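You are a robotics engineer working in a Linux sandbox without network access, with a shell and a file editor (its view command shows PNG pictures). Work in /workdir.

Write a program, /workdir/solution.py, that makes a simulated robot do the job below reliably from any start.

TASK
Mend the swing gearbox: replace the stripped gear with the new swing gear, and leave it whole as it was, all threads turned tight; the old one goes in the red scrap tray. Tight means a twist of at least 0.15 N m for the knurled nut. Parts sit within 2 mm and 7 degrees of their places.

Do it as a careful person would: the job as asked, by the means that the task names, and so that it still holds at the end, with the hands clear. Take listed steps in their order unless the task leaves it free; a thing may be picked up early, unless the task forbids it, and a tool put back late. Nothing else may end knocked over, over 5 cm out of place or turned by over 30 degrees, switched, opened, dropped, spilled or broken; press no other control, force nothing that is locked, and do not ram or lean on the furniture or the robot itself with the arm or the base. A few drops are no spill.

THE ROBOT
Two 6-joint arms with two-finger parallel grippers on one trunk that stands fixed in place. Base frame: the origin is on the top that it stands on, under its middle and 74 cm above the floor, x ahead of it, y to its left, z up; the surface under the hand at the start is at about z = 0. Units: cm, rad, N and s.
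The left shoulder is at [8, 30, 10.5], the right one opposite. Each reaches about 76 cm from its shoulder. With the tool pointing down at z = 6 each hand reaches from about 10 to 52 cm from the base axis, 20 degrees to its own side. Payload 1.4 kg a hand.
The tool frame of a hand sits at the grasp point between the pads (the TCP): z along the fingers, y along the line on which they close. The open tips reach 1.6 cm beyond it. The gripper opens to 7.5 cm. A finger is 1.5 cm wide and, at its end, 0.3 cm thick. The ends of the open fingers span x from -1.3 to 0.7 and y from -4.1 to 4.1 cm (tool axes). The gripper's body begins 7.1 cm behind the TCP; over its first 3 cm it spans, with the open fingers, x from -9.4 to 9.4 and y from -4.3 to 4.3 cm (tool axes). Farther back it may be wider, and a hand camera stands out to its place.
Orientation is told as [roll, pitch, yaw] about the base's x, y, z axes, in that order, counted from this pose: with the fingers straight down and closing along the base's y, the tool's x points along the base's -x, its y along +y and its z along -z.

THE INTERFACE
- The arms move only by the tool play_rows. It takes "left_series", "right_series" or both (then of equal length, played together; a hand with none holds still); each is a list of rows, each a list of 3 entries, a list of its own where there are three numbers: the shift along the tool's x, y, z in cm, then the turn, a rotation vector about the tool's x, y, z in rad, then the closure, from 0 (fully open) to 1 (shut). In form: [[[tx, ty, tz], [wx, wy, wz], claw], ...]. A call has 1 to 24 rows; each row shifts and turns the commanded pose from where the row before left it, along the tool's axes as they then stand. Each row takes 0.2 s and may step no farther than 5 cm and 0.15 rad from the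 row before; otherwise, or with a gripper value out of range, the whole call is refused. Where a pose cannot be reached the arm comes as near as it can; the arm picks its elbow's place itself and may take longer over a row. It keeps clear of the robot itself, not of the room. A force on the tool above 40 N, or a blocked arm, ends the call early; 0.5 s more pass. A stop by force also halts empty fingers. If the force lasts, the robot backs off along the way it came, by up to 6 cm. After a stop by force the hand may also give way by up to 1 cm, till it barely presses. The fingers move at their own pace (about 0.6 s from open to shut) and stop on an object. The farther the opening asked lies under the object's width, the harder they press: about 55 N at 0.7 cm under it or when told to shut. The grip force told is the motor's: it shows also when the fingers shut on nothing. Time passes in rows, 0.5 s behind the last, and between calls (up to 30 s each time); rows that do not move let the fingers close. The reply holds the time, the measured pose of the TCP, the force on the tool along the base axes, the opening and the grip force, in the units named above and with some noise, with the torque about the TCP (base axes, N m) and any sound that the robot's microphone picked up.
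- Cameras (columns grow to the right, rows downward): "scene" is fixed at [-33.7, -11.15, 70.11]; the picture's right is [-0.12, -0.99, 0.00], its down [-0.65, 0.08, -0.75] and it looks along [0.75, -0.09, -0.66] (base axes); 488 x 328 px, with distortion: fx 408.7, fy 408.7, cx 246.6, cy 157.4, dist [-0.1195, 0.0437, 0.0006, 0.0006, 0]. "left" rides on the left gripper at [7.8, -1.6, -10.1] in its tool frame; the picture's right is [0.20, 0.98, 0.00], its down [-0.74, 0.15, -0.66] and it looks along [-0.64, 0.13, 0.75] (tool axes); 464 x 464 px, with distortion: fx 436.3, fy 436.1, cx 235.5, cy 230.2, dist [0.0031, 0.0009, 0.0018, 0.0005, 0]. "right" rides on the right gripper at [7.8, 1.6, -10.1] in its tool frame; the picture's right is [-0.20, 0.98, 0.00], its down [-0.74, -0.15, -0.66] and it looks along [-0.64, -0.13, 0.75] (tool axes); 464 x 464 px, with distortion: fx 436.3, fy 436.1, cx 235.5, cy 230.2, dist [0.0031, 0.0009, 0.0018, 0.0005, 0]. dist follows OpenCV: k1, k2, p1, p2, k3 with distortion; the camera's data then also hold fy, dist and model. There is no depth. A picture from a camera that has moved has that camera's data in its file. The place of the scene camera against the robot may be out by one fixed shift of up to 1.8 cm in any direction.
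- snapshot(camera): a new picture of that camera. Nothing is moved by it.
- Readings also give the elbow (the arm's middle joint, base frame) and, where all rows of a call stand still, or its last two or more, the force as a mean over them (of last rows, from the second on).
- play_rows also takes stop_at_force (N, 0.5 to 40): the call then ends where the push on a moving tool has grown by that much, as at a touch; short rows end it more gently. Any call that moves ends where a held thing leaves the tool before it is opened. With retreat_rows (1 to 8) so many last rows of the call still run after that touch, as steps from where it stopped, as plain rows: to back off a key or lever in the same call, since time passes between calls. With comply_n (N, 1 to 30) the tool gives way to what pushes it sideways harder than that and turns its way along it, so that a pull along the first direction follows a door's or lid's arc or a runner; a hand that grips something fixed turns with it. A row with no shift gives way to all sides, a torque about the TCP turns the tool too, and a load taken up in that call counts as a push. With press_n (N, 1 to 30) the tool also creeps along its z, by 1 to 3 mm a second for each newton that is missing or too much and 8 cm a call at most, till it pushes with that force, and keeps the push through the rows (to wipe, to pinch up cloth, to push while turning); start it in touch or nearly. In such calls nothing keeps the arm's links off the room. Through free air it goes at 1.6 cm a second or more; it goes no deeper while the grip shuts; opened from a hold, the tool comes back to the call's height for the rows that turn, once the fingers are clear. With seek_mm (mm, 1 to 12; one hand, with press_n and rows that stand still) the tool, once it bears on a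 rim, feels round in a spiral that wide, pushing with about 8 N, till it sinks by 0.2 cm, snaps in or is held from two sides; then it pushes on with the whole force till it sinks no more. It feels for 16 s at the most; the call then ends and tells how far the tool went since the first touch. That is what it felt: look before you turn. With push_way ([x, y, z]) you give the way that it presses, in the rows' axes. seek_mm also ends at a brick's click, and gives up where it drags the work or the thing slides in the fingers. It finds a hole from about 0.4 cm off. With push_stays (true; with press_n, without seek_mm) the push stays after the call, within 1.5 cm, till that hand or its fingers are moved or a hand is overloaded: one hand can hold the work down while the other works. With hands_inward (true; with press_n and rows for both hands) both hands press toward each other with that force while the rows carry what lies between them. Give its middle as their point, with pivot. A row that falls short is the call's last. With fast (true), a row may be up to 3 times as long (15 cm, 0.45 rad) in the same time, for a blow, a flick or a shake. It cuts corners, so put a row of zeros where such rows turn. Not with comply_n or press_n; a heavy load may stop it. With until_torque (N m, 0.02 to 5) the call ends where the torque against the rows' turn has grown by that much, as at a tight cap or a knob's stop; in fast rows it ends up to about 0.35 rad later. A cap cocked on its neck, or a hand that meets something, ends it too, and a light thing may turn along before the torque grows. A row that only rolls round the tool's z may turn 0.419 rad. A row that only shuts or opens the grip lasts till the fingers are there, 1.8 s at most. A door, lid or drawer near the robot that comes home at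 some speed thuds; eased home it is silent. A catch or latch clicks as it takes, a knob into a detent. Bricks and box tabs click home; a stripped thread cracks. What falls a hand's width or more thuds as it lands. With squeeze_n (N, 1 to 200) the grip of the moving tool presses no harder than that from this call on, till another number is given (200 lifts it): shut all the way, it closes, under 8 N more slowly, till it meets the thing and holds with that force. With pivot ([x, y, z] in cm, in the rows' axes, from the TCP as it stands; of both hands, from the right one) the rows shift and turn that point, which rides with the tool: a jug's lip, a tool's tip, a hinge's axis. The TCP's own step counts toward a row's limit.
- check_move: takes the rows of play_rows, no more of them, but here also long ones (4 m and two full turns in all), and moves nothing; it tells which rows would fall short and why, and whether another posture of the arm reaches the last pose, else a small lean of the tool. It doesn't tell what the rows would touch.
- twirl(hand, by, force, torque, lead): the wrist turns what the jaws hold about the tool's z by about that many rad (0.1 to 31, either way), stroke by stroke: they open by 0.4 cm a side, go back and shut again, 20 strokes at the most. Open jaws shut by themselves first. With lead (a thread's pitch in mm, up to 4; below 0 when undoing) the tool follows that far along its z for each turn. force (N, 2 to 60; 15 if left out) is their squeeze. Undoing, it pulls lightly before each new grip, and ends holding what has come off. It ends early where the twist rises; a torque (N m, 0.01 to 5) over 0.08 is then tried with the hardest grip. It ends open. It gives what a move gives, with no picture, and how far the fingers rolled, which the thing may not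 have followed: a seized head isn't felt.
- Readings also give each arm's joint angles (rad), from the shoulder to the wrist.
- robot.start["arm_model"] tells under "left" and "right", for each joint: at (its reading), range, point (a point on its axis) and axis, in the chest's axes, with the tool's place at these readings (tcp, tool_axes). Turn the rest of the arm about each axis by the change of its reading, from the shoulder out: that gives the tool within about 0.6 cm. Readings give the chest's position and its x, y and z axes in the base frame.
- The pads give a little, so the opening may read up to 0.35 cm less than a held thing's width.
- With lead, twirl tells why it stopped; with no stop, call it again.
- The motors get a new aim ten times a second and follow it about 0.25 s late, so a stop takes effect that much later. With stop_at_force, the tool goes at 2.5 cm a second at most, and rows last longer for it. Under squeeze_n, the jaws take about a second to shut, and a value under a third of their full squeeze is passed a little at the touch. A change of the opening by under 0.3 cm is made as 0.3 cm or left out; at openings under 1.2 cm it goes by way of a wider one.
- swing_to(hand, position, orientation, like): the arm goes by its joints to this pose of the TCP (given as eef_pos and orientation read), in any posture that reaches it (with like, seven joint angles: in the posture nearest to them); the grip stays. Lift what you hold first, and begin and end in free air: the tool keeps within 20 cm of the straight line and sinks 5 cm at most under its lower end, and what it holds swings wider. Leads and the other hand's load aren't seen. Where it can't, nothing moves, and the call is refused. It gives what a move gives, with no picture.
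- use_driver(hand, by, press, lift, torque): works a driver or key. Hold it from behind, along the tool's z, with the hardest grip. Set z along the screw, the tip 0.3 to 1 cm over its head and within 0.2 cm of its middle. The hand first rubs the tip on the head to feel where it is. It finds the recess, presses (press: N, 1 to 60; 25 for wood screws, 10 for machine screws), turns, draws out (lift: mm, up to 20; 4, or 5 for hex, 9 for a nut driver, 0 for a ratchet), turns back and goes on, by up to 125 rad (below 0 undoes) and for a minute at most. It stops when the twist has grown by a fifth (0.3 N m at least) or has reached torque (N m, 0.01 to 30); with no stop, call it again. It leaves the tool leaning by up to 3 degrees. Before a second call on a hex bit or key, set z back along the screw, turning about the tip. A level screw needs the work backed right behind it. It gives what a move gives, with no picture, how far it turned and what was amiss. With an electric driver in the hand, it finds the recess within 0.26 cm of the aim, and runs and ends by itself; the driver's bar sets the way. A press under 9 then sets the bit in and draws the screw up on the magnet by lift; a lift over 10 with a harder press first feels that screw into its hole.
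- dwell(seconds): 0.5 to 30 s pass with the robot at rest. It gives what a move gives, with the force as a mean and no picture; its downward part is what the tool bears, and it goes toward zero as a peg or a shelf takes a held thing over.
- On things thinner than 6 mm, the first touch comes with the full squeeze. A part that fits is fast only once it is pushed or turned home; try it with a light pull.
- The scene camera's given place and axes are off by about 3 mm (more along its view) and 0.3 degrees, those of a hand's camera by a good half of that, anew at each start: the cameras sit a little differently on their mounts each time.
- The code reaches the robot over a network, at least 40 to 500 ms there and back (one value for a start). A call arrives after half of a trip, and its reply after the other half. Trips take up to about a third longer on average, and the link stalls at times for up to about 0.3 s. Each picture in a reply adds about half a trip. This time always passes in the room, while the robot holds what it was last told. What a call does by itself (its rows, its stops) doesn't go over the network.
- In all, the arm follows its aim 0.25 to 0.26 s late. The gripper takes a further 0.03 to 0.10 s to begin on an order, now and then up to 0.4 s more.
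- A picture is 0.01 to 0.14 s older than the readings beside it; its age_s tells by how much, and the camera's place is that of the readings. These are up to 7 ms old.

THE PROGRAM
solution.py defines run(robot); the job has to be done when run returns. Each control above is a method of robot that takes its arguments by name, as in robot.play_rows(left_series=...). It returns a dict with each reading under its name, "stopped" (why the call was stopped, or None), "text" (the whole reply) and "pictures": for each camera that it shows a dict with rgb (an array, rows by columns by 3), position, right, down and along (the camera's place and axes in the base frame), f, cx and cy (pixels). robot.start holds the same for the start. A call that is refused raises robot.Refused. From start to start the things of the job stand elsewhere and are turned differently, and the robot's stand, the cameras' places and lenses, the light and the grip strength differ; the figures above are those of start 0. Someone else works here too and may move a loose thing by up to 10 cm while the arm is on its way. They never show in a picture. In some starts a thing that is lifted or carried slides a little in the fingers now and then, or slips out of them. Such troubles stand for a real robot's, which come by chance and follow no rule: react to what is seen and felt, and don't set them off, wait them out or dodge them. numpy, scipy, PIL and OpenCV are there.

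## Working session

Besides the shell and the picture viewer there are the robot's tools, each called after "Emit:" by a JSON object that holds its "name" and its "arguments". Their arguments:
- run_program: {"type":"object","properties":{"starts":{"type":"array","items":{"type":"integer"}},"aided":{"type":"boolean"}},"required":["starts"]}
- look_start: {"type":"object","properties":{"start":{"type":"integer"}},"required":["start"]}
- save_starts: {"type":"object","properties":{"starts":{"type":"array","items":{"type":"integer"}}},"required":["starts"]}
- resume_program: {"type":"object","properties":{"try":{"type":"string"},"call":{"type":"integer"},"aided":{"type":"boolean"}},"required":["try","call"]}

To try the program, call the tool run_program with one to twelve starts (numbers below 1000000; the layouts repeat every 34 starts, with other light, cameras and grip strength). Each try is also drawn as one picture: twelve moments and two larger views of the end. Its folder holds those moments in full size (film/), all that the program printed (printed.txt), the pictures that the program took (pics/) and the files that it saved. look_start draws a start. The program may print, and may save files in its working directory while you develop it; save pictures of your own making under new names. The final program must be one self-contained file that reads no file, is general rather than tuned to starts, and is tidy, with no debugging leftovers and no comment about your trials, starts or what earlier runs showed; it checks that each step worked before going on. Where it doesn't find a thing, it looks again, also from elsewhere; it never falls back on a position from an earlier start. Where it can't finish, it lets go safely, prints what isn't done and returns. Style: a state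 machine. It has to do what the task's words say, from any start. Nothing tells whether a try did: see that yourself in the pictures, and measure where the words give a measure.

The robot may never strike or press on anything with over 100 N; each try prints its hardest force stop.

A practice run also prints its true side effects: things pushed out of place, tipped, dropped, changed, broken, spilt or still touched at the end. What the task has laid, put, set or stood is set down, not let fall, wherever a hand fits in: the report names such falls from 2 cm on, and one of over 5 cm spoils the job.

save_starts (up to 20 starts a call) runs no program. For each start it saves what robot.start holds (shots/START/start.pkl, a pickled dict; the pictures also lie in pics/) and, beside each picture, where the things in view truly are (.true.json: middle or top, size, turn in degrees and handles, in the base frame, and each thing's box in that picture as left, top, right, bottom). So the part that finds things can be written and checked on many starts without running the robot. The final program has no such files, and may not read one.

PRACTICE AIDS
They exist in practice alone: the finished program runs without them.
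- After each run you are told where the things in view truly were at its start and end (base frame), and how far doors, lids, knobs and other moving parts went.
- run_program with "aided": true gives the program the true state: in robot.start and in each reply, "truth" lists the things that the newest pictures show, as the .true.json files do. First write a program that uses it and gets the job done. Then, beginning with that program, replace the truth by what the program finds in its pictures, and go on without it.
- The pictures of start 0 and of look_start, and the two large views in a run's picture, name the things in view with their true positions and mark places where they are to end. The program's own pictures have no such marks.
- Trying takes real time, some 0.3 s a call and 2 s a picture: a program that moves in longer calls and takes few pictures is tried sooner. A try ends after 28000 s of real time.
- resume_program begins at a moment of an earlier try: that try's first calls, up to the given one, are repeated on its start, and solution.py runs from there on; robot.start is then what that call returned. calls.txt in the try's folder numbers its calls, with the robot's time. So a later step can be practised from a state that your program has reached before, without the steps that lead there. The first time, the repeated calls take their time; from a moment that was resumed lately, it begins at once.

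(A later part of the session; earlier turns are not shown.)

```bash
cd /workdir; cat dev/bench.py dev/parts.py
```

```text
from parts import *

# ---------------------------------------------------------------- what is known of the work

GOOD, FAIR = 0.58, 0.46   # the share of a thing's edges that makes a sighting: anywhere, and where it is expected
BEARINGS = np.radians([50, 25, 0, 75, -25]), np.radians([-12, 12, 37, 62, 87, -37])


class Bench:
    """Where the gearbox, its parts and the trays are, and the looks that keep this up to date."""

    def __init__(self, robot):
        self.robot = robot
        self.arms = [Arm(robot, side, robot.start) for side in ("left", "right")]
        self.arm = None
        self.box, self.box_share = None, GOOD
        self.trays, self.tray_merits = {}, {RED: 0.3, BLUE: 0.25}
        self.plan = Plan()
        self.nuts = [make_nut("first nut", 5.6), make_nut("second nut", -5.6)]
        self.cover, self.wheel = make_cover(), make_wheel()
        self.old_gear, self.new_gear = make_gear("stripped gear", 2.175), make_gear("new gear", 2.19)
        self.new_gear.at, self.new_gear.pose = LOOSE, None
        self.parts = self.nuts + [self.cover, self.wheel, self.old_gear, self.new_gear]
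        # How the held part lies in the hand, the doubt along the fingers, and its best sighting so far.
        self.grip, self.grip_play, self.grip_share = None, 0.0, 0.0

    @property
    def held(self):
        return next((part for part in self.parts if part.at == HAND), None)

    def where(self, part):
        """The part's pose in the room."""
        return {SEAT: self.box, HAND: self.arm.pose}.get(part.at, np.eye(4)) @ part.pose

    def box_shape(self, without=None):
        """The gearbox as it now stands, in its own frame."""
        covered = self.cover.at == SEAT or self.cover.at == LOOSE and self.beside_box(self.cover.pose[:3, 3]) < 2
        shapes = [stand_shape(), case_shape() if covered else open_case_shape()]
        for part in self.parts:
            if part.at == SEAT and part is not without:
                shapes.append(part.shape.placed(part.pose, edges=part.sure and part in (self.cover, self.wheel)))
        return Shape(*shapes)

    def bodies(self, without=None):
        """The bodies of the gearbox and of the loose parts, in the room."""
        shapes = [part.shape.placed(part.pose) for part in self.parts
                  if part.at == LOOSE and part.pose is not None and part is not without]
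        return Shape(self.box_shape(without).placed(self.box), *shapes).bodies

    def room(self, tool, width, without):
        """How far the hand at this pose keeps from the robot's columns and all other bodies, if above the table."""
        fixed = Shape().drum(0, 0, 0, 60, 6)
        for arm in self.arms:
            if arm is not self.arm:
                fixed.drum(*arm.chain.foot, 0, 40, 7)
        points = apply(tool, hand_points(width))
        return clearance(points, fixed.bodies + self.bodies(without)) if points[:, 2].min() > 0.1 else -1.0

    # The gearbox

    def find_box(self, picture):
        """Searches a picture for the gearbox. Returns its pose in the camera's frame and its share."""
        feet = np.array([arm.chain.foot for arm in self.arms])
        places = Plan.CELLS[np.linalg.norm(Plan.CELLS[:, None, :2] - feet, axis=2).min(axis=1) < 48]
        places = places[picture.shows(places + 4 * UP) & (places[:, 0] > 3)]
        best, shape, doubt = (None, 0.0), self.box_shape(), [2, 2, 2, 0.05, 0.05, 0.15]
        if len(places):
            for pose in picture.scan(shape, places, [spin(turn) for turn in np.arange(36) * np.pi / 18], 1.0):
                expected = inv(picture.pose) @ pose
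                seen, share = picture.fit_near(shape, expected, 0.4 * np.array(doubt), 3, (14, 12, 9, 6, 4, 3))
                seen, share = picture.fit(Shape(shape, slot_shape()), seen, expected, doubt, (5, 3, 2, 2))
                share *= min(1.0, len(picture.in_view(shape, seen)[0]) / 160)
                best = max(best, (seen, share), key=lambda result: result[1])
        dbg_log('find_box %.2f' % best[1], None if best[0] is None else (picture.pose @ best[0])[:3, 3])
        return best

    def adopt_box(self, picture, seen):
        """Takes a sighting of the gearbox, and learns the arm's errors from it."""
        change = gap(self.box, picture.pose @ seen)
        moved = not self.arm.errors.any() or norm(change[:2]) > 1.0 or abs(change[5]) > 0.1
        self.arm.learn_errors(seen, moved)
        picture.pose = self.arm.pose @ self.arm.mount
        self.box = picture.pose @ seen
        dbg_box(self, picture, seen, change, moved)

    def sight_box(self, picture, search):
        """Refits the gearbox where it should be; with search, also wherever else in the picture."""
        shape, expected, doubt = self.box_shape(), inv(picture.pose) @ self.box, np.array([0.3] * 3 + [0.012] * 3)
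        fine, count = Shape(shape, slot_shape()), len(picture.in_view(shape, expected)[0])
        seen, share = expected, 0.0
        if count >= (70 if search else 120):
            for tries, reaches in ((1, (7, 5, 3)), (8, (14, 9, 6, 4, 3))):
                if share < 0.65:
                    seen, _ = picture.fit_near(shape, expected, doubt * (1.5 if tries > 1 else 1), tries, reaches)
                    seen, share = picture.fit(fine, seen, expected, doubt, (3, 2, 2))
        elif search:   # little of it shows, so the readings have most of the say
            if count < 15:
                return True
            seen, share = picture.fit(fine, expected, expected, [0.2, 0.2, 0.06, 0.003, 0.003, 0.004], (7, 5, 3, 2))
        dbg_note(picture, box=share, count=count)
        if share < FAIR and search:
            seen, share = self.find_box(picture)
            share *= share >= GOOD
        if share >= FAIR:
            self.adopt_box(picture, seen)
        return share >= FAIR

    def box_views(self, rolls=(0.0, 0.9, -0.9)):
        """Pictures of the whole gearbox from one side after another. Where it is gone, the hand looks all round."""
        for roll in rolls:
            view = self.arm.viewpoint(apply(self.box, (0, 2.8, 3)), self.carry_height() + 2, roll, -0.1)
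            if view is not None:
                self.arm.travel(view, self.carry_height())
                picture = self.look()
                if self.sight_box(picture, True):
                    yield picture
                elif not any(self.sight_box(other, True) for other in self.sweep(np.concatenate(BEARINGS))):
                    raise Trouble("the gearbox is not to be seen")

    def view_box(self):
        next(self.box_views(), None)

    # The parts

    def note_grip(self, part, pose, play=0.12):
        part.at, part.pose = HAND, pose
        self.grip, self.grip_play, self.grip_share = pose, play, 0.0
        self.arm.nearest = NEAREST + 3.5 * part.fin

    def sight_held(self, picture, part):
        """Finds how the part lies in the fingers; it may have slid down or swung."""
        def fit():
            return part.fit(picture, tool, self.grip, [0.12, 0.08, self.grip_play, 0.01, 0.015, 0.02], 3)

        if self.arm.width < 0.5 * part.width:
            raise Trouble(f"the {part.name} has slipped out of the fingers")
        tool = inv(self.arm.mount)
        seen, share = fit()
        if share < max(GOOD, self.grip_share - 0.12):
            doubt = [0.15, 0.08, 0.5, 0.02, 0.06, 0.05] if part.threaded else [0.4, 0.1, 0.5, 0.03, 0.2, 0.05]
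            slid, slid_share = part.fit(picture, tool, self.grip, doubt, 24)
            if slid_share > max(FAIR, share + 0.12):
                dbg_log('SLID %.2f %.2f' % (share, slid_share), gap(self.grip, self.arm.mount @ slid))
                self.note_grip(part, self.arm.mount @ slid)
                seen, share = fit()
        dbg_part(self, picture, part, seen, share, self.arm.mount @ seen)
        self.grip_share, part.sure = max(self.grip_share, share), share >= FAIR
        if part.sure:
            part.pose = self.arm.mount @ seen
        picture.screens += part.shape.placed(tool @ part.pose).bodies

    def feel_held(self, part, error):
        """A touch has shown the held part to be this much lower than seen: it is farther from the camera."""
        sight = part.middle(part.pose) - self.arm.mount[:3, 3]
        self.note_grip(part, shift(*sight * error / -(self.arm.pose[2, :3] @ sight)) @ part.pose, 0.01)

    def sight_seated(self, picture, part, play):
        """Measures how a part sits on its pin or studs, within this play in height."""
        pose = part.pose if part.fin else shift(z=part.pose[2, 3] - part.seat[2, 3]) @ part.seat
        box = inv(picture.pose) @ self.box
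        screens = self.box_shape(part).placed(box).bodies if part.teeth else ()
        for aside in (0.12,) if part.fin else (0.04, 0.12):
            doubt = [aside, aside, play, 0.006, 0.006, 0.02]
            seen, share = part.fit(picture, box @ pose, np.eye(4), doubt, 4 if play < 0.4 else 10, screens)
            if share >= GOOD:
                break
        dbg_part(self, picture, part, seen, share, inv(box) @ seen)
        if share >= FAIR:
            part.pose = upright(inv(box) @ seen) if part.fin else shift(*(inv(box) @ seen)[:3, 3])
        return share >= FAIR

    def sight_loose(self, picture, part, around):
        """Refits a loose part; if it is not there, seeks it within a radius, lying as it did."""
        def fit(pose):
            sway = 0.05 if part.askew else 0.012
            doubt = [0.3, 0.3, 0.08 if part.threaded else 0.3, sway, sway, 0.05 if part.fin or part.askew else 0.02]
            base = upright(pose)
            seen, share = part.fit(picture, inv(picture.pose) @ base, inv(base) @ pose, doubt, 6, screens)
            share *= min(1.0, len(picture.in_view(part.outline(), seen, screens)[0]) / 45)
            pose = picture.pose @ seen
            strayed = self.beside_box(pose[:3, 3]) == 0 and self.beside_box(part.pose[:3, 3]) > 1
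            return pose, 0.0 if strayed or self.taken(pose, part) else share

        screens = picture.facing(self.bodies(part))
        pose, share = fit(part.pose)
        step = 0.4 if part.fin else 0.25
        places = grid(part.pose[:3, 3], around, step)
        places = places[picture.shows(places + part.top / 2 * UP)]
        if share < GOOD and len(places) > 1:
            turns = next(part.rests()) if part.fin else [frame(axes=part.pose[:3, :3])]
            fits = [fit(pose) for pose in picture.scan(part.outline(), places, turns, step, 5)]
            pose, share = max([(pose, share)] + fits, key=lambda result: result[1])
        dbg_part(self, picture, part, inv(picture.pose) @ pose, share, pose)
        found = share >= (FAIR if norm(gap(part.pose, pose)[:3]) < 0.5 else GOOD)
        if found:
            part.pose = upright(pose) if pose[2, 2] > 0.995 else pose
        return found

    def find_loose(self, part, middle, around):
        """Looks from all sides for a part that lies anyhow within a radius. Returns its pose or None."""
        pictures, bodies, step = list(self.views(middle)), self.bodies(part), 0.25 if part.threaded else 0.35
        trays = [Shape().drum(*place[:2], 0, 0.4, 6.5) for place in self.trays.values()]
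        places = floor(grid(middle, around, step), bodies + Shape(*trays).bodies)
        shown = [picture.shows(places + UP, picture.facing(bodies)) for picture in pictures]
        poses = [self.box @ part.seat]
        for turns in part.rests() if pictures else ():
            merits = sum(picture.merits(part.solid, places, turns, step) * mask
                         for picture, mask in zip(pictures, shown))
            poses += peaks(merits, places, turns, step, 4)
        best, most = None, 15.0
        for pose in poses if pictures else ():
            pose, share, count = fit_all(pictures, part.solid, pose, bodies)
            dbg_find(self, pictures, part, pose, share, count)
            if share >= FAIR and (share - 0.3) * count > most and not self.taken(pose, part):
                best, most = pose, (share - 0.3) * count
        return best

    def taken(self, pose, part):
        """Whether another part is known to be at this pose."""
        return any(norm(other.middle(self.where(other)) - part.middle(pose)) < 1.2 for other in self.parts
                   if other is not part and other.pose is not None)

    def masked(self, part):
        """Whether other things stand between the hand's camera and a loose part."""
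        eye = (self.arm.pose @ self.arm.mount)[:3, 3]
        return hidden(part.middle(part.pose)[None], eye, self.bodies(part), -0.3)[0]

    def beside_box(self, places):
        """The level distance of the nearest of these places from the gearbox's base plate."""
        beyond = abs(apply(inv(self.box), places)[..., :2] - (0, 2.8)) - (8.5, 7.5)
        return np.linalg.norm(np.maximum(beyond, 0), axis=-1).min()

    # The table

    def note_trays(self, picture):
        plan = Plan().draw(picture, 1.0)
        for colour, least in self.tray_merits.items():
            place, merit = plan.tray(colour)
            if merit > least and min(arm.chain.range(place) for arm in self.arms) < 64:
                self.trays[colour], self.tray_merits[colour] = place, merit
                dbg_log('tray', colour, place, '%.2f' % merit)

    def view_tray(self, colour):
        """Brings a tray under the hand's camera and returns its middle."""
        for _ in range(5):
            place = self.trays[colour]
            self.tray_merits[colour] = 0.25
            self.arm.travel(self.arm.viewpoint(place, self.carry_height(), 0, -0.18), self.carry_height())
            self.note_trays(self.look())
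            if self.tray_merits[colour] == 0.25:
                for picture in self.sweep(np.concatenate(BEARINGS)):
                    self.note_trays(picture)
            elif norm(self.trays[colour] - place) < 3.5:
                return self.trays[colour]
        raise Trouble("a tray is not to be seen")

    def map_table(self):
        for picture in self.sweep(np.linspace(1.5, -0.7, 8)):
            self.sight_box(picture, False)
            self.note_trays(picture)

    def spots(self, part, rolls):
        """Tool poses that put the held part on bare table, as upright as the hand can lean; the handiest first."""
        lean = np.arctan2(-part.pose[0, 2], -part.pose[2, 2])
        tool = frame(axes=part.pose[:3, :3].T @ rot((0, lean - np.clip(lean, -0.52, 0.75), 0)))
        tool = spin(np.arctan2(tool[0, 1], tool[1, 1])) @ tool
        tool = shift(*-(tool @ part.pose)[:2, 3], -part.span(tool @ part.pose)[0]) @ tool
        cells = Plan.CELLS
        ranges = np.linalg.norm(cells[:, :2] - self.arm.chain.foot, axis=1)
        keep = (ranges > 18) & (ranges < 40) & (self.plan.distances([OTHER], 5).ravel() > 9)
        keep &= (np.linalg.norm(cells, axis=1) > 23) & (cells[:, 0] > 12)
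        cells, costs = cells[keep], (np.linalg.norm(cells - self.box[:3, 3], axis=1) + 0.4 * abs(ranges - 25))[keep]
        for cell, roll in product(cells[np.argsort(costs)], rolls):
            pose = shift(*cell) @ spin(self.arm.chain.bearing(cell) + roll) @ tool
            if self.bare(pose @ part.pose, part):
                yield pose

    def bare(self, pose, part, spare=0.0):
        """Whether the table is bare under and around the part at this pose."""
        discs, around = apply(pose, np.outer(part.discs, (1, 0, 0))), part.radius + spare + 2 * part.askew
        if (self.plan.at(self.plan.bare, discs) < around + 2).any():
            return False
        others = [(apply(other.pose, (x, 0, 0)), other.radius) for other in self.parts for x in other.discs
                  if other.at == LOOSE and other.pose is not None]
        gaps = [np.linalg.norm(discs - place, axis=1).min() - radius for place, radius in others]
        return self.beside_box(discs) > around + 3 and min(gaps, default=np.inf) > around + 4

    # Looking

    def carry_height(self):
        """The TCP's height at which the hand and what it holds pass over the gearbox."""
        return 10.0 + (self.held.hang if self.held else 2.0)

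    def look(self):
        """A picture from the working hand. It keeps the held part and the table's plan up to date."""
        picture = self.arm.look()
        if self.held:
            self.sight_held(picture, self.held)
        if self.arm.errors.any():
            self.plan.draw(picture, 0.0, picture.facing(self.bodies()))
        return picture

    def views(self, target, rolls=(0.0, 1.0, -1.0, 1.9, -1.9)):
        """Pictures of a place from one side after another, with the gearbox refitted in each."""
        for roll in rolls:
            view = self.arm.viewpoint(target, self.carry_height(), roll)
            if view is not None and self.room(view, self.arm.width, None) > 1.0:
                self.arm.travel(view, self.carry_height())
                picture = self.look()
                self.sight_box(picture, False)
                yield picture

    def sweep(self, bearings):
        for bearing in bearings:
            self.arm.travel(self.arm.lookout(bearing), self.carry_height())
            yield self.look()
from arm import *

# ---------------------------------------------------------------- the parts

SEAT, LOOSE, HAND, SCRAP = "in its place", "on the table", "in the hand", "in the scrap tray"
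PITCH = 0.08   # of the studs' thread


@dataclass(eq=False)
class Part:
    """A part of the gearbox. Its pose is in the gearbox's frame, the room's or the tool's, as it is at."""

    name: str
    shape: Shape            # as it shows from above
    drums: tuple            # radius, bottom and top of its cylinders; askew, it is held across the first
    tilts: tuple            # at which it can lie, in degrees
    seat: np.ndarray        # its pose in the mended gearbox
    top: float
    radius: float           # of the discs that make its footprint
    hang: float             # the TCP's height over its bottom when it is held upright
    widths: tuple           # what the grip reads when it is held upright, and askew
    play: float             # how much wider the fingers open round it
    squeeze: float
    gates: tuple            # heights of its bottom at which it is lined up on the way in
    rest: float             # the height at which it comes to rest when put in
    pin: float              # the height at which it stops when it misses its pin or studs
    discs: tuple = (0.0,)   # x of those discs
    teeth: tuple = ()       # the height, number and radius of its teeth
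    keyed: bool = False     # it goes back turned as it was
    fin: bool = False       # it is held by a fin along its x
    threaded: bool = False
    at: str = SEAT
    pose: np.ndarray = None
    sure: bool = True       # its pose has been borne out by sight
    askew: bool = False     # it has fallen on its side or its head

    def __post_init__(self):
        self.pose = self.seat
        self.solid = self.shape if self.fin else round_shape(self.drums)   # as it shows from any side

    @property
    def width(self):
        return self.widths[self.askew]

    @property
    def opening(self):
        return self.width + self.play

    @property
    def lift(self):
        """How far it has to rise to be clear of its seat."""
        return max(self.gates) - self.seat[2, 3]

    def middle(self, pose):
        return apply(pose, self.top / 2 * UP)

    def span(self, pose):
        """The heights of its lowest and its highest point at a pose."""
        heights = [pose[2, 3] + end * pose[2, 2] + side * radius * norm(pose[:2, 2])
                   for radius, *ends in self.drums for end in ends for side in (1, -1)]
        return min(heights), max(heights)

    def rests(self):
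        """For each way in which it can lie, its poses with the middle over the origin."""
        for angle in np.radians(self.tilts):
            pose = frame(axes=rot((0, angle, 0))) @ shift(z=-self.top / 2)
            count = 48 if self.fin else max(1, round(np.sin(angle) * (4 + 8 * max(self.top, self.radius))))
            yield [spin(2 * np.pi * k / count) @ shift(z=-self.span(pose)[0]) @ pose for k in range(count)]

    def outline(self):
        """The shape with its teeth as a plain rim."""
        if self.askew or not self.teeth:
            return self.solid if self.askew else self.shape
        height, _, radius = self.teeth
        shape = Shape(self.shape).ring(0, 0, height, radius + 0.02, 36)
        return shape.ring(0, 0, height - 0.6, radius + 0.05, 24, 0, NEAR)

    def fit(self, picture, base, offset, doubt, tries, screens=()):
        """Fits the part, expected at base @ offset, with the doubt in base's axes. Returns its pose and share."""
        pose, share = picture.fit_near(self.outline().placed(offset), base, doubt, tries, (7, 5, 3, 2), screens)
        if self.askew or not self.teeth:
            return pose @ offset, share
        fine, results = Shape(self.shape).teeth(*self.teeth), []
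        for start in (pose, base):
            for phase in np.arange(-2, 2) * np.pi / 2 / self.teeth[1]:
                turned = offset @ spin(phase)
                fitted, share = picture.fit(fine.placed(turned), start, base, doubt, (4, 3, 2, 2), screens)
                results.append((fitted @ turned, share))
        return max(results, key=lambda result: result[1])

    def holds(self):
        """The tool's poses, in the part's frame, at which it can be gripped, each with what it costs."""
        turns = (0, np.pi) if self.fin else np.arange(24) * np.pi / 12
        if self.askew:   # the fingers close level and lean as far as they can toward its top
            for turn, lean, depth in product(turns, np.arange(-3.1, 3.15, 0.1), (0.5, 0.25, 0.0)):
                hold = spin(turn) @ frame(np.mean(self.drums[0][1:]) * UP, rot((0, -lean, 0)) @ DOWN)
                rise = (self.pose @ hold)[2]
                if abs(rise[1]) < 0.14 and rise[2] < -0.68:
                    yield hold @ shift(z=depth - 1.5), 12 * abs(lean) - 8 * depth
        else:
            for turn, lean in product(turns, (0.0, 0.12, -0.12, 0.24, -0.24, 0.34, 0.44, 0.52, 0.6, 0.68)):
                place = shift(1.5) @ spin(turn) @ shift(-0.3) if self.fin else spin(turn)
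                yield place @ frame(self.hang * UP, rot((0, -lean, 0)) @ DOWN), 12 * abs(lean)


def make_nut(name, x):
    return Part(name, nut_shape(), ((1.13, 0.53, 1.4), (0.63, 0, 0.53)), (0, 46, 90, 180), shift(x, 0, 6.3),
                top=1.4, radius=1.2, hang=2.15, widths=(2.15, 2.15), play=0.95, squeeze=25,
                gates=(7.6,), rest=6.75, pin=7.19, threaded=True)


def make_gear(name, radius):
    return Part(name, gear_shape(), ((2.2, 0, 0.6), (0.7, 0.6, 2.2)), (0, 135, 180), shift(1.6, 0, 3),
                top=2.2, radius=2.3, hang=2.45, widths=(1.3, 4.45), play=1.0, squeeze=35,
                gates=(5.9, 4.9), rest=3.0, pin=4.57, teeth=(0.6, 44, radius))


def make_wheel():
    return Part("worm wheel", wheel_shape(), ((0.66, 1.6, 5.1), (1.72, 0.9, 1.6), (0.82, 0, 0.9)), (0, 44, 107),
                shift(-1.4, 0, 3), top=5.2, radius=1.8, hang=5.2, widths=(1.2, 1.2), play=1.5, squeeze=40,
                gates=(5.8, 4.9), rest=3.0, pin=4.57, teeth=(1.6, 34, 1.68), keyed=True)


def make_cover():
    return Part("cover", cover_shape(), ((3.2, 0, 2.1),), (0,), shift(0, 0, 5.4),
                top=2.1, radius=3.2, hang=2.62, widths=(0.32, 0.32), play=1.7, squeeze=45,
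                gates=(8.6, 7.5), rest=5.4, pin=7.19, discs=(-3.5, 0.0, 3.5), keyed=True, fin=True)
```

```bash
cd /workdir; cat dev/arm.py; cat dev/drop.py dev/dbg.py dev/build.py dev/main.py dev/sum.py
```

```text
from models import *

# ---------------------------------------------------------------- the arms

JOINTS = [0, 1, 3, 4, 5, 6]   # the third of the seven joints that are told does not move
FULL_OPEN = 7.5
NEAREST = 13.0                # how near its own foot an empty hand may travel
LEAST_BEND = 0.78             # of the elbow: an arm that is stretched farther shakes
SPARE = 0.06                  # rad that a planned pose leaves to the joints' ends


class Trouble(Exception):
    """A step has not worked."""


class Chain:
    """An arm's kinematics, from the model that comes with the start."""

    def __init__(self, start, side):
        model = start["arm_model"][side]
        chest = frame(start["chest position"], np.array(start["chest axes"]).T)
        self.home = np.array(model["at"])[JOINTS]
        self.limits = np.array(model["range"])[JOINTS]
        self.limits[2, 0] = LEAST_BEND
        self.points = apply(chest, np.array(model["point"])[JOINTS])
        self.axes = np.array(model["axis"])[JOINTS] @ chest[:3, :3].T
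        self.axes /= np.linalg.norm(self.axes, axis=1)[:, None]
        self.tool = chest @ frame(model["tcp"], Rotation.from_matrix(np.array(model["tool_axes"]).T).as_matrix())
        self.foot = self.points[0, :2]

    def links(self, angles):
        """The tool's pose, and a point on each joint's axis and that axis."""
        pose, points, axes = np.eye(4), [], []
        turns = Rotation.from_rotvec(self.axes * (angles - self.home)[:, None]).as_matrix()
        for point, axis, turn in zip(self.points, self.axes, turns):
            points.append(apply(pose, point))
            axes.append(pose[:3, :3] @ axis)
            pose = pose @ frame(point - turn @ point, turn)
        return pose @ self.tool, np.array(points), np.array(axes)

    def pose(self, angles):
        return self.links(angles)[0]

    def bearing(self, place):
        return float(np.arctan2(place[1] - self.foot[1], place[0] - self.foot[0]))

    def range(self, place):
        return norm(place[:2] - self.foot)

    def angles(self, pose):
        """The joint angles for a pose, whatever their ranges; None where it is too far."""
        guess, bearing = self.home.copy(), self.bearing(pose[:3, 3])
        guess[0] = bearing * self.axes[0, 2]
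        guess[5] = wrap(heading(pose @ frame(axes=DOWN)) - bearing) * self.axes[5, 2]
        for _ in range(30):
            now, points, axes = self.links(guess)
            miss = np.r_[pose[:3, 3] - now[:3, 3], 20 * rotvec(pose[:3, :3] @ now[:3, :3].T)]
            if abs(miss).max() < 1e-3:
                return guess
            slopes = np.vstack([np.cross(axes, now[:3, 3] - points).T, 20 * axes.T])
            step = slopes.T @ np.linalg.solve(slopes @ slopes.T + 0.3 * np.eye(6), miss)
            guess = guess + step * min(1.0, 0.5 / abs(step).max())
        return None


class Arm:
    """One arm. Its poses are true ones: the readings plus their errors, as far as these are learnt."""

    def __init__(self, robot, side, start):
        self.robot, self.side = robot, side
        self.chain = Chain(start, side)
        # The six joints' errors, the height's error, and the gearbox's x, y and turn.
        self.errors = np.zeros(10)
        self.spread = np.diag(np.square([0.02, 0.02, 0.02, 0.04, 0.04, 0.06, 0.4, 0, 0, 0]))
        self.read(start)
        self.command = self.told
        self.claw, self.nearest = 0.0, NEAREST
        picture = Picture(start["pictures"][side])
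        self.mount = self.told_mount = inv(self.told) @ picture.told
        self.mount_share = 0.0
        self.learn_mount(picture)

    def read(self, reply):
        self.reply = reply
        axes = Rotation.from_euler("xyz", reply[self.side + "_orientation"]).as_matrix() @ DOWN
        self.told = frame(reply[self.side + "_eef_pos"], axes)
        self.width = reply[self.side + "_grip_width"]

    # What is learnt

    def learn_mount(self, picture):
        """Finds how the camera sits on the hand from where it shows the open fingers."""
        expected = inv(self.told_mount)
        tool, share = picture.fit(finger_edges(self.width), expected, expected, [0.15] * 3 + [0.0025] * 3,
                                  (14, 10, 8, 6, 4, 3, 2))
        if share > max(self.mount_share, 0.4):
            self.mount, self.mount_share = inv(tool), share

    def learn_errors(self, seen, moved):
        """A Kalman step on a sighting of the gearbox, which stands level on the table."""
        angles = self.chain.angles(self.told)

        def miss(errors):
            sighting = shift(z=errors[6]) @ self.chain.pose(angles + errors[:6]) @ self.mount @ seen
            return gap(shift(*errors[7:9]) @ spin(errors[9]), sighting)

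        if moved:
            sighting = self.pose @ self.mount @ seen
            self.errors[7:] = *sighting[:2, 3], heading(sighting)
            self.spread[7:] = self.spread[:, 7:] = 0
            self.spread[7:, 7:] = np.diag([9.0, 9.0, 0.1])
        self.spread += np.diag(np.square([0.0005] * 6 + [0.02] * 3 + [0.001]))
        before, noise = self.errors.copy(), np.diag(np.square([0.08] * 3 + [0.005] * 3))
        for _ in range(3):
            now = miss(self.errors)
            slopes = np.array([miss(self.errors + 1e-5 * axis) - now for axis in np.eye(10)]).T / 1e-5
            gain = self.spread @ slopes.T @ np.linalg.inv(slopes @ self.spread @ slopes.T + noise)
            self.errors = before - gain @ (now + slopes @ (before - self.errors))
        self.spread -= gain @ slopes @ self.spread

    def true(self, told):
        angles = self.chain.angles(told)
        return told if angles is None else shift(z=self.errors[6]) @ self.chain.pose(angles + self.errors[:6])

    def angles(self, pose):
        angles = self.chain.angles(shift(z=-self.errors[6]) @ pose)
        return None if angles is None else angles - self.errors[:6]

    def asked(self, pose):
        """The command for a true pose."""
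        angles = self.angles(pose)
        return pose if angles is None else self.chain.pose(angles)

    @property
    def pose(self):
        return self.true(self.told)

    @property
    def slack(self):
        """A distance between the hand and its command that friction alone does not account for."""
        return 0.32 + 0.0075 * self.chain.range(self.told[:3, 3])

    # Planning

    def reaches(self, pose, rise=0.0):
        """Whether the arm reaches the pose, and also that much above it."""
        angles, (low, high) = self.angles(pose), self.chain.limits.T
        if angles is None or (angles < low + SPARE).any() or (angles > high - SPARE).any():
            return False
        return not rise or self.reaches(shift(z=rise) @ pose)

    def facing(self, place, roll=0.0, lean=0.0, sway=0.0):
        """A tool pose: rolled against its bearing, the fingers leaning away from the arm's foot and to the side."""
        axes = rot((sway, -lean, 0)) @ rot((0, 0, roll)) @ DOWN
        return shift(*place) @ spin(self.chain.bearing(place)) @ frame(axes=axes)

    def stance(self, pose):
        """The roll, lean and sway of a tool pose."""
        axes = rot((0, 0, -self.chain.bearing(pose[:3, 3]))) @ pose[:3, :3] @ DOWN
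        swing = np.cross(UP, axes[:, 2]) / np.sinc(tilt(pose) / np.pi)
        return heading(frame(axes=rot(-swing) @ axes)), -swing[1], swing[0]

    def reachable(self, place, roll=0.0, lean=0.0, sway=0.0):
        """The pose at this place that leans no more than the arm needs to get there, or None."""
        poses = (self.facing(place, roll, more, sway) for more in np.arange(lean, 0.9, 0.04))
        return next(filter(self.reaches, poses), None)

    def above(self, pose, height):
        """The pose raised to a height, leaning as far as that takes."""
        return self.reachable(np.r_[pose[:2, 3], max(height, pose[2, 3])], *self.stance(pose))

    def lookout(self, inward):
        """A pose near the arm's foot that overlooks the table at this angle toward the robot's middle."""
        bearing = -inward if self.side == "left" else inward
        place = self.chain.foot + (self.nearest + 1) * np.array([np.cos(bearing), np.sin(bearing)])
        return self.facing(np.r_[place, 15.5], 0, 0.12)

    def viewpoint(self, target, height, roll=0.0, row=-0.22):
        """A pose at this height from which the camera shows the target clear of the fingers, or None."""
        way, view = self.chain.bearing(target) + roll, None
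        for back in np.arange(0.0, 22, 1.5):
            place = np.r_[target[:2] - back * np.array([np.cos(way), np.sin(way)]), height]
            pose = self.reachable(place, wrap(way - self.chain.bearing(place)))
            if pose is not None and self.chain.range(place) > self.nearest - 2:
                view, seen = pose, apply(inv(pose @ self.mount), target)
                if seen[1] > row * seen[2]:
                    break
        return view

    def line(self, start, goal, step):
        """Commands along the straight way between two."""
        way = gap(start, goal)
        count = int(max(1, np.ceil(norm(way[:3]) / step), np.ceil(norm(way[3:]) / 0.14)))
        return [start @ nudge(way * (k + 1) / count) for k in range(count)]

    # Moving

    def play(self, commands, may_stop=False, **options):
        """Plays one row for each command. Returns why it was stopped, if it may stop."""
        for first in range(0, len(commands), 24):
            rows = []
            for command in commands[first:first + 24]:
                step = gap(self.command, command)
                rows.append([step[:3].tolist(), step[3:].tolist(), self.claw])
                self.command = command
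            self.read(self.robot.play_rows(**{self.side + "_series": rows}, **options))
            dbg(self, len(rows), options)
            short = re.search(r"out of reach.*?row (\d+)", self.reply["text"])
            stopped = self.reply["stopped"] or (short and "out of reach")
            if stopped:
                self.command = self.told if self.reply["stopped"] else commands[first + int(short[1]) - 1]
                if may_stop:
                    return stopped
                raise Trouble(f"the {self.side} arm was stopped: {stopped}")
        return None

    def sync(self):
        """Corrects the record of the command: in free air no joint rests farther from it than friction allows."""
        now, asked = self.chain.angles(self.told), self.chain.angles(self.command)
        if now is not None and asked is not None:
            dbg_sync(self, now, asked)
            self.command = self.chain.pose(now + np.clip(asked - now, -0.009, 0.009))

    def escape(self, height):
        """Takes back whatever push is left in the command, and climbs to a height by the readings alone."""
        eased = shift(z=max(0.0, self.command[2, 3] - self.told[2, 3])) @ self.told
        self.play(self.line(self.command, eased, 0.5), may_stop=True)
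        for _ in range(12):
            self.command = self.told
            goal = self.above(self.pose, self.pose[2, 3] + 1.2)
            if goal is None or self.move(goal, 0.6, may_stop=True) or self.pose[2, 3] > height:
                break
        self.command = self.told

    def move(self, goal, step=1.5, **options):
        return self.play(self.line(self.command, self.asked(goal), step), **options)

    def rise(self, by, step=1.0):
        """Moves straight up. Returns how far the hand has followed."""
        start = self.told[2, 3]
        self.move(shift(z=by + start - self.command[2, 3]) @ self.true(self.command), step)
        return self.told[2, 3] - start

    def travel(self, goal, height=0.0):
        """Goes up to a height, across at that height, and down to the goal."""
        if goal is None:
            raise Trouble(f"the {self.side} arm does not reach far enough")
        self.sync()
        start = self.true(self.command)
        ends = [start[:3, 3], goal[:3, 3]]
        corners = [ends[0]] + [np.r_[end[:2], max(end[2], height)] for end in ends] + [ends[1]]
        stances = np.repeat([self.stance(start), self.stance(goal)], 2, axis=0)
        nearest = min(self.nearest, *map(self.chain.range, ends))
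        commands = [self.command]
        for leg in range(3):
            way, turn = corners[leg + 1] - corners[leg], stances[leg + 1] - stances[leg]
            count = int(np.ceil(max(norm(way) / 2.4, norm(turn) / 0.12) - 0.1))
            for share in np.arange(1, count + 1) / max(count, 1):
                place = corners[leg] + share * way
                place[:2] += (place[:2] - self.chain.foot) * max(0.0, nearest / self.chain.range(place) - 1)
                pose = self.reachable(place, *(stances[leg] + share * turn))
                if pose is not None:
                    commands += self.line(commands[-1], self.asked(pose), 3.0)
        self.play(commands[1:] + self.line(commands[-1], self.asked(goal), 3.0))

    def settle(self, goal, within=0.05, tries=6):
        """Goes to a pose in free air and works off what the joints' friction leaves."""
        aim = self.asked(goal)
        for attempt in range(tries):
            miss = gap(self.told, aim)
            if norm(miss[:3]) < within and norm(miss[3:]) < within / 5:
                break
            trim = gap(aim, self.command @ nudge(0.8 * miss)) * (attempt > 0 or norm(miss[:3]) < 0.5)
            trim /= max(1.0, norm(trim[:3]) / self.slack, norm(trim[3:]) / 0.04)
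            self.play(self.line(self.command, aim @ nudge(trim), 1.0))
        if norm(gap(self.told, aim)[:3]) > self.slack:
            raise Trouble(f"the {self.side} hand is held up")

    def lower(self, goal, step=0.3):
        """Feels its way straight down to a pose, keeping to that line. True if something bears it."""
        aim, aside = self.asked(goal), np.zeros(2)
        while True:
            height = self.told[2, 3]
            left = height - aim[2, 3]
            if left < 0.05:
                return False
            line = self.asked(shift(z=left) @ goal)
            trim = np.clip(aside + 0.6 * (line[:2, 3] - self.told[:2, 3]), -0.35, 0.35) - aside
            drop = min(step, left + 0.05)
            aside += trim
            way = self.asked(shift(z=left - drop) @ goal)[:3, 3] - line[:3, 3] + np.r_[trim, 0]
            self.play([shift(*way / 2) @ self.command, shift(*way) @ self.command])
            stalled = height - self.told[2, 3] < 0.3 * drop
            if self.told[2, 3] - self.command[2, 3] > self.slack + (0.0 if stalled else 0.5):
                return True

    def wiggle(self, middle):
        """Circles and rocks a little about a point while the push stays."""
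        start, commands = self.command, []
        for k in range(1, 25):
            size, angle = np.sin(k * np.pi / 24), k * np.pi / 4
            swing = size * np.array([0.5 * np.cos(angle), 0.5 * np.sin(angle), -0.2, 0.03 * np.sin(0.6 * angle),
                                     0.03 * np.cos(0.6 * angle), 0.04 * np.sin(1.4 * angle)])
            commands.append(shift(*middle) @ nudge(swing) @ shift(*-middle) @ start)
        self.play(commands)

    def turn(self, axis, angle, step, rise=0.0, **options):
        """Turns the hand about the upright through a point, anticlockwise seen from above."""
        start, count = self.true(self.command), int(np.ceil(abs(angle) / step))
        poses = [shift(*axis + UP * rise * share) @ spin(angle * share) @ shift(*-axis) @ start
                 for share in np.arange(1, count + 1) / max(count, 1)]
        return self.play([self.asked(pose) for pose in takewhile(self.reaches, poses)], may_stop=True,
                         fast=step > 0.14, **options)

    def open(self, width):
        self.claw, self.nearest = float(np.clip(1 - width / FULL_OPEN, 0, 1)), NEAREST
        self.play([self.command])

    def shut(self, force):
        self.claw = 1.0
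        self.play([self.command], squeeze_n=force)

    def look(self):
        data = self.robot.snapshot(camera=self.side)["pictures"][self.side]
        picture = Picture(data)
        if self.width > FULL_OPEN - 0.1 and self.mount_share < 0.8:
            self.learn_mount(picture)
        picture.pose = self.pose @ self.mount
        picture.screens = [planes @ self.mount for planes in finger_bodies(self.width)]
        dbg_pic(self, data, picture)
        return picture
"""practice only: lets the held part fall in chosen steps (steps counted by how many are left)"""
import dbg,job,json
from job import *
def install(when,seed,lean=0.4,far=6):
    rng=np.random.default_rng(seed);plain=Job.deliver;done=set();search=Job.search
    def deliver(j):
        n=len(j.steps);a=j.arm
        if n not in when or n in done: return plain(j)
        done.add(n);j.look();r,l,s=a.stance(a.pose)
        place=np.r_[a.pose[:2,3]+apply(spin(rng.uniform(0,7)),(rng.uniform(0,far),0,0))[:2],j.carry_height()]
        a.travel(a.reachable(place,0.7*r,l+rng.uniform(0,lean),s),j.carry_height())
        a.open(j.part.opening+1.5);a.open(0.0);dbg_log('DROP',j.part.name,a.pose[:3,3])
        raise Trouble('practice drop')
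    def search_(j):
        try: return search(j)
        finally:
            key=j.part.name.split()[-1] if 'gear' not in j.part.name else j.part.name.split()[0]
            dbg_log('TRUE',*[(t['centre'],t['tilt']) for t in dbg.TRUTH[0] or [] if key in t['name']])
    search_.__name__='search';Job.deliver=deliver;Job.search=search_
import pickle,numpy as np,builtins,cv2,os
from geo import *
np.set_printoptions(precision=2,suppress=True,linewidth=220)
LOG=[];N=[0];F=[None];JOB=[None];STATES=[]
def dbg_log(*a):
    if F[0] is None: F[0]=open('log.txt','w')
    print(*a,file=F[0],flush=True)
def dbg(a,n,opt):
    N[0]+=1;r=a.reply
    extra=[l for l in r['text'].split('\n') if not l.startswith(('left_','right_','chest','time','left joints','right joints'))]
    dbg_log(f"    .{N[0]} {a.side[0]}{n} {opt or ''} t={r['time']} p={a.told[:3,3]} s={np.round(np.degrees(a.stance(a.told)))} e={a.told[:3,3]-a.command[:3,3]} F={np.round(r[a.side+'_force'])} Mz={r[a.side+'_moment'][2]} w={a.width} g={r[a.side+'_grasp_force']}",r['stopped'] or '',*extra)
def dbg_pic(a,data,p):
    N[0]+=1;p.n=N[0];ok,png=cv2.imencode('.png',data['rgb'])
    p.rec=dict(data={k:v for k,v in data.items() if k!='rgb'},png=png,T=a.told.copy(),w=a.width,h=a.side,mount=a.mount.copy(),pose=p.pose.copy(),n=N[0],errors=a.errors.copy(),fits=[],state=STATES[-1][1] if STATES else '',truth=TRUTH[0]);LOG.append(p.rec)
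def dbg_sync(a,now,asked):
    if abs(asked-now).max()>0.012: dbg_log('sync',(1000*(asked-now)).round())
def dbg_note(p,**k): p.__dict__.update(k)
def dbg_box(b,p,seen,change,moved):
    p.rec['fits'].append(('box',seen,[(q.name,q.at,q.pose) for q in b.parts]));p.rec['pose']=p.pose.copy()
    dbg_log(f"  #{p.n} box {getattr(p,'box',0):.2f}/{getattr(p,'count',0)} d={change[:3]} {np.degrees(change[3:]).round(1)} z={b.box[2,3]:.2f} tilt={np.degrees(tilt(b.box)):.1f}",'MOVED' if moved else '')
def dbg_part(b,p,part,seen,share,pose):
    if seen is not None: p.rec['fits'].append((part.name,seen,share))
    dbg_log(f"  #{p.n} {part.name} {part.at.split()[-1]} {share:.2f}",*([] if pose is None else [pose[:3,3],np.degrees(pose[:2,2]).round(1),'%.0f'%np.degrees(heading(pose))]))
def dbg_find(b,P,part,pose,share,count):
    if share>0.4:
        dbg_log(f"  #{P[0].n}-{P[-1].n} find {part.name} {share:.2f} {count:.0f}",part.middle(pose),'%.0f'%np.degrees(np.arccos(np.clip(pose[2,2],-1,1))),'taken' if b.taken(pose,part) else '')
def dbg_state(j,state):
    JOB[0]=j;name=state.__name__+(' '+j.part.name if j.steps else '')
    dbg_log(f"== {name} (call {N[0]}, t={j.arm.reply['time'] if j.arm else 0})")
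    snap=dict(parts=[(p.at,p.pose) for p in j.parts],flags=[(p.sure,p.askew) for p in j.parts],steps=len(j.steps),side=j.arm and j.arm.side,arms=[{k:getattr(a,k) for k in('errors','spread','command','claw','mount','told_mount','mount_share','chain')} for a in j.arms],
              rest={k:v for k,v in j.__dict__.items() if k not in('survey','robot','arms','arm','nuts','cover','wheel','old_gear','new_gear','parts','steps')})
    STATES.append((N[0],name,pickle.dumps(snap)))
def dbg_lost(j):
    dbg_log('LOST');j.arm.look();j.robot.snapshot(camera='scene');N[0]+=1
def dbg_plan(j):
    pal=np.array([[0,0,0],[90,140,190],[0,0,255],[255,0,0],[200,200,200]],np.uint8);cv2.imwrite('plan.png',cv2.resize(pal[j.plan.colours][::-1,::-1],None,fx=4,fy=4,interpolation=0))
def save(): pickle.dump(LOG,open('log.pkl','wb'));pickle.dump(STATES,open('states.pkl','wb'))
for k,v in list(globals().items()):
    if k.startswith('dbg'): setattr(builtins,k,v)
def restore(robot,run,call=None,name=None,nth=0):
    """a Job as it was at the last state begun at or before dbg call number `call`"""
    import job,glob
    d=glob.glob(f'/workdir/runs/{run}*')[0];S=pickle.load(open(d+'/states.pkl','rb'))
    n,nm,blob=[s for s in S if s[0]<=call][-1] if name is None else [s for s in S if s[1]==name and (call is None or s[0]==call)][nth]
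    snap=pickle.loads(blob);now=robot.start
    robot_start=pickle.load(open('/workdir/shots/0/start.pkl','rb'))
    class R: start=robot_start
    j=job.Job(R);j.robot=robot;j.__dict__.update(snap['rest'])
    for p,(at,pose) in zip(j.parts,snap['parts']): p.at,p.pose=at,pose
    for p,f in zip(j.parts,snap.get('flags',[])): p.sure,p.askew=f
    j.steps=j.steps[len(j.steps)-snap['steps']:]
    for a,s in zip(j.arms,snap['arms']):
        a.__dict__.update(s);a.robot=robot
        if now is not None: a.read(now)
        if a.side==snap['side']: j.arm=a
    N[0]=n
    return j,getattr(j,nm.split()[0])

def go(j,state):
    """runs the state machine from a state on"""
    survey=j.survey
    def first(): del j.survey;return state
    j.survey=first
    try: j.run()
    finally: save()

TRUTH=[None]
class Spy:
    """passes the calls on and keeps the newest truth for the log"""
    def __init__(s,r): s.r=r
    def __getattr__(s,k): return getattr(s.r,k)
    def snapshot(s,**k):
        r=s.r.snapshot(**k);TRUTH[0]=r.get('truth');return r
"""python3 dev/build.py [dev]  -> solution.py (clean single file, or with 'dev' the same file with its logging hooks)"""
import ast,sys,re
dev=len(sys.argv)>1 and sys.argv[1]=='dev'
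out=[]
for m in 'geo vis models arm parts bench job'.split():
    src=open(f'/workdir/dev/{m}.py').read();lines=src.split('\n');drop=set()
    for n in ast.walk(ast.parse(src)):
        if isinstance(n,ast.ImportFrom) and n.names[0].name=='*': drop|=set(range(n.lineno-1,n.end_lineno))
        if not dev and isinstance(n,ast.Expr) and isinstance(n.value,ast.Call) and getattr(n.value.func,'id','').startswith('dbg'): drop|=set(range(n.lineno-1,n.end_lineno))
    out.append('\n'.join(l for i,l in enumerate(lines) if i not in drop).strip('\n'))
text='\n\n\n'.join(out)+'\n'
if dev:
    text=open('/workdir/dev/main.py').read()
else:
    assert 'dbg' not in text
    for i,l in enumerate(text.split('\n')):
        if len(l)>120: print('long',i+1,len(l),l.strip()[:60])
compile(text,'solution.py','exec')
open('/workdir/solution.py','w').write(text);print(len(text.split('\n')),'lines')
import sys;sys.path.insert(0,'/workdir/dev')
import dbg,job
def run(robot):
    try: job.run(dbg.Spy(robot))
    finally: dbg.save()
"""python3 dev/sum.py NNN : one line of states a run, troubles and odd stops"""
import sys,glob,re
for d in sorted(glob.glob(f'/workdir/runs/{sys.argv[1]}*')):
    try: L=open(d+'/log.txt').read().split('\n')
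    except Exception: print(d,'no log');continue
    st=[l for l in L if l.startswith('==')]
    print('##',d.split('/')[-1],st[-1][3:]);cur=''
    for l in L:
        if l.startswith('=='): cur=l[3:]
        if l.startswith(('TROUBLE','SLID','FOUND','TRUE','DROP')) or 'MOVED' in l and 'calibrate' not in cur: print('   ',cur,'|',l.strip()[:170])
        elif l.startswith('    .') and re.search(r'g=\S+ +\S',l) and 'until_torque' not in l: print('   ',cur,'|',l.split()[0],re.sub(r'.*g=\S+ +','',l)[:170])
```

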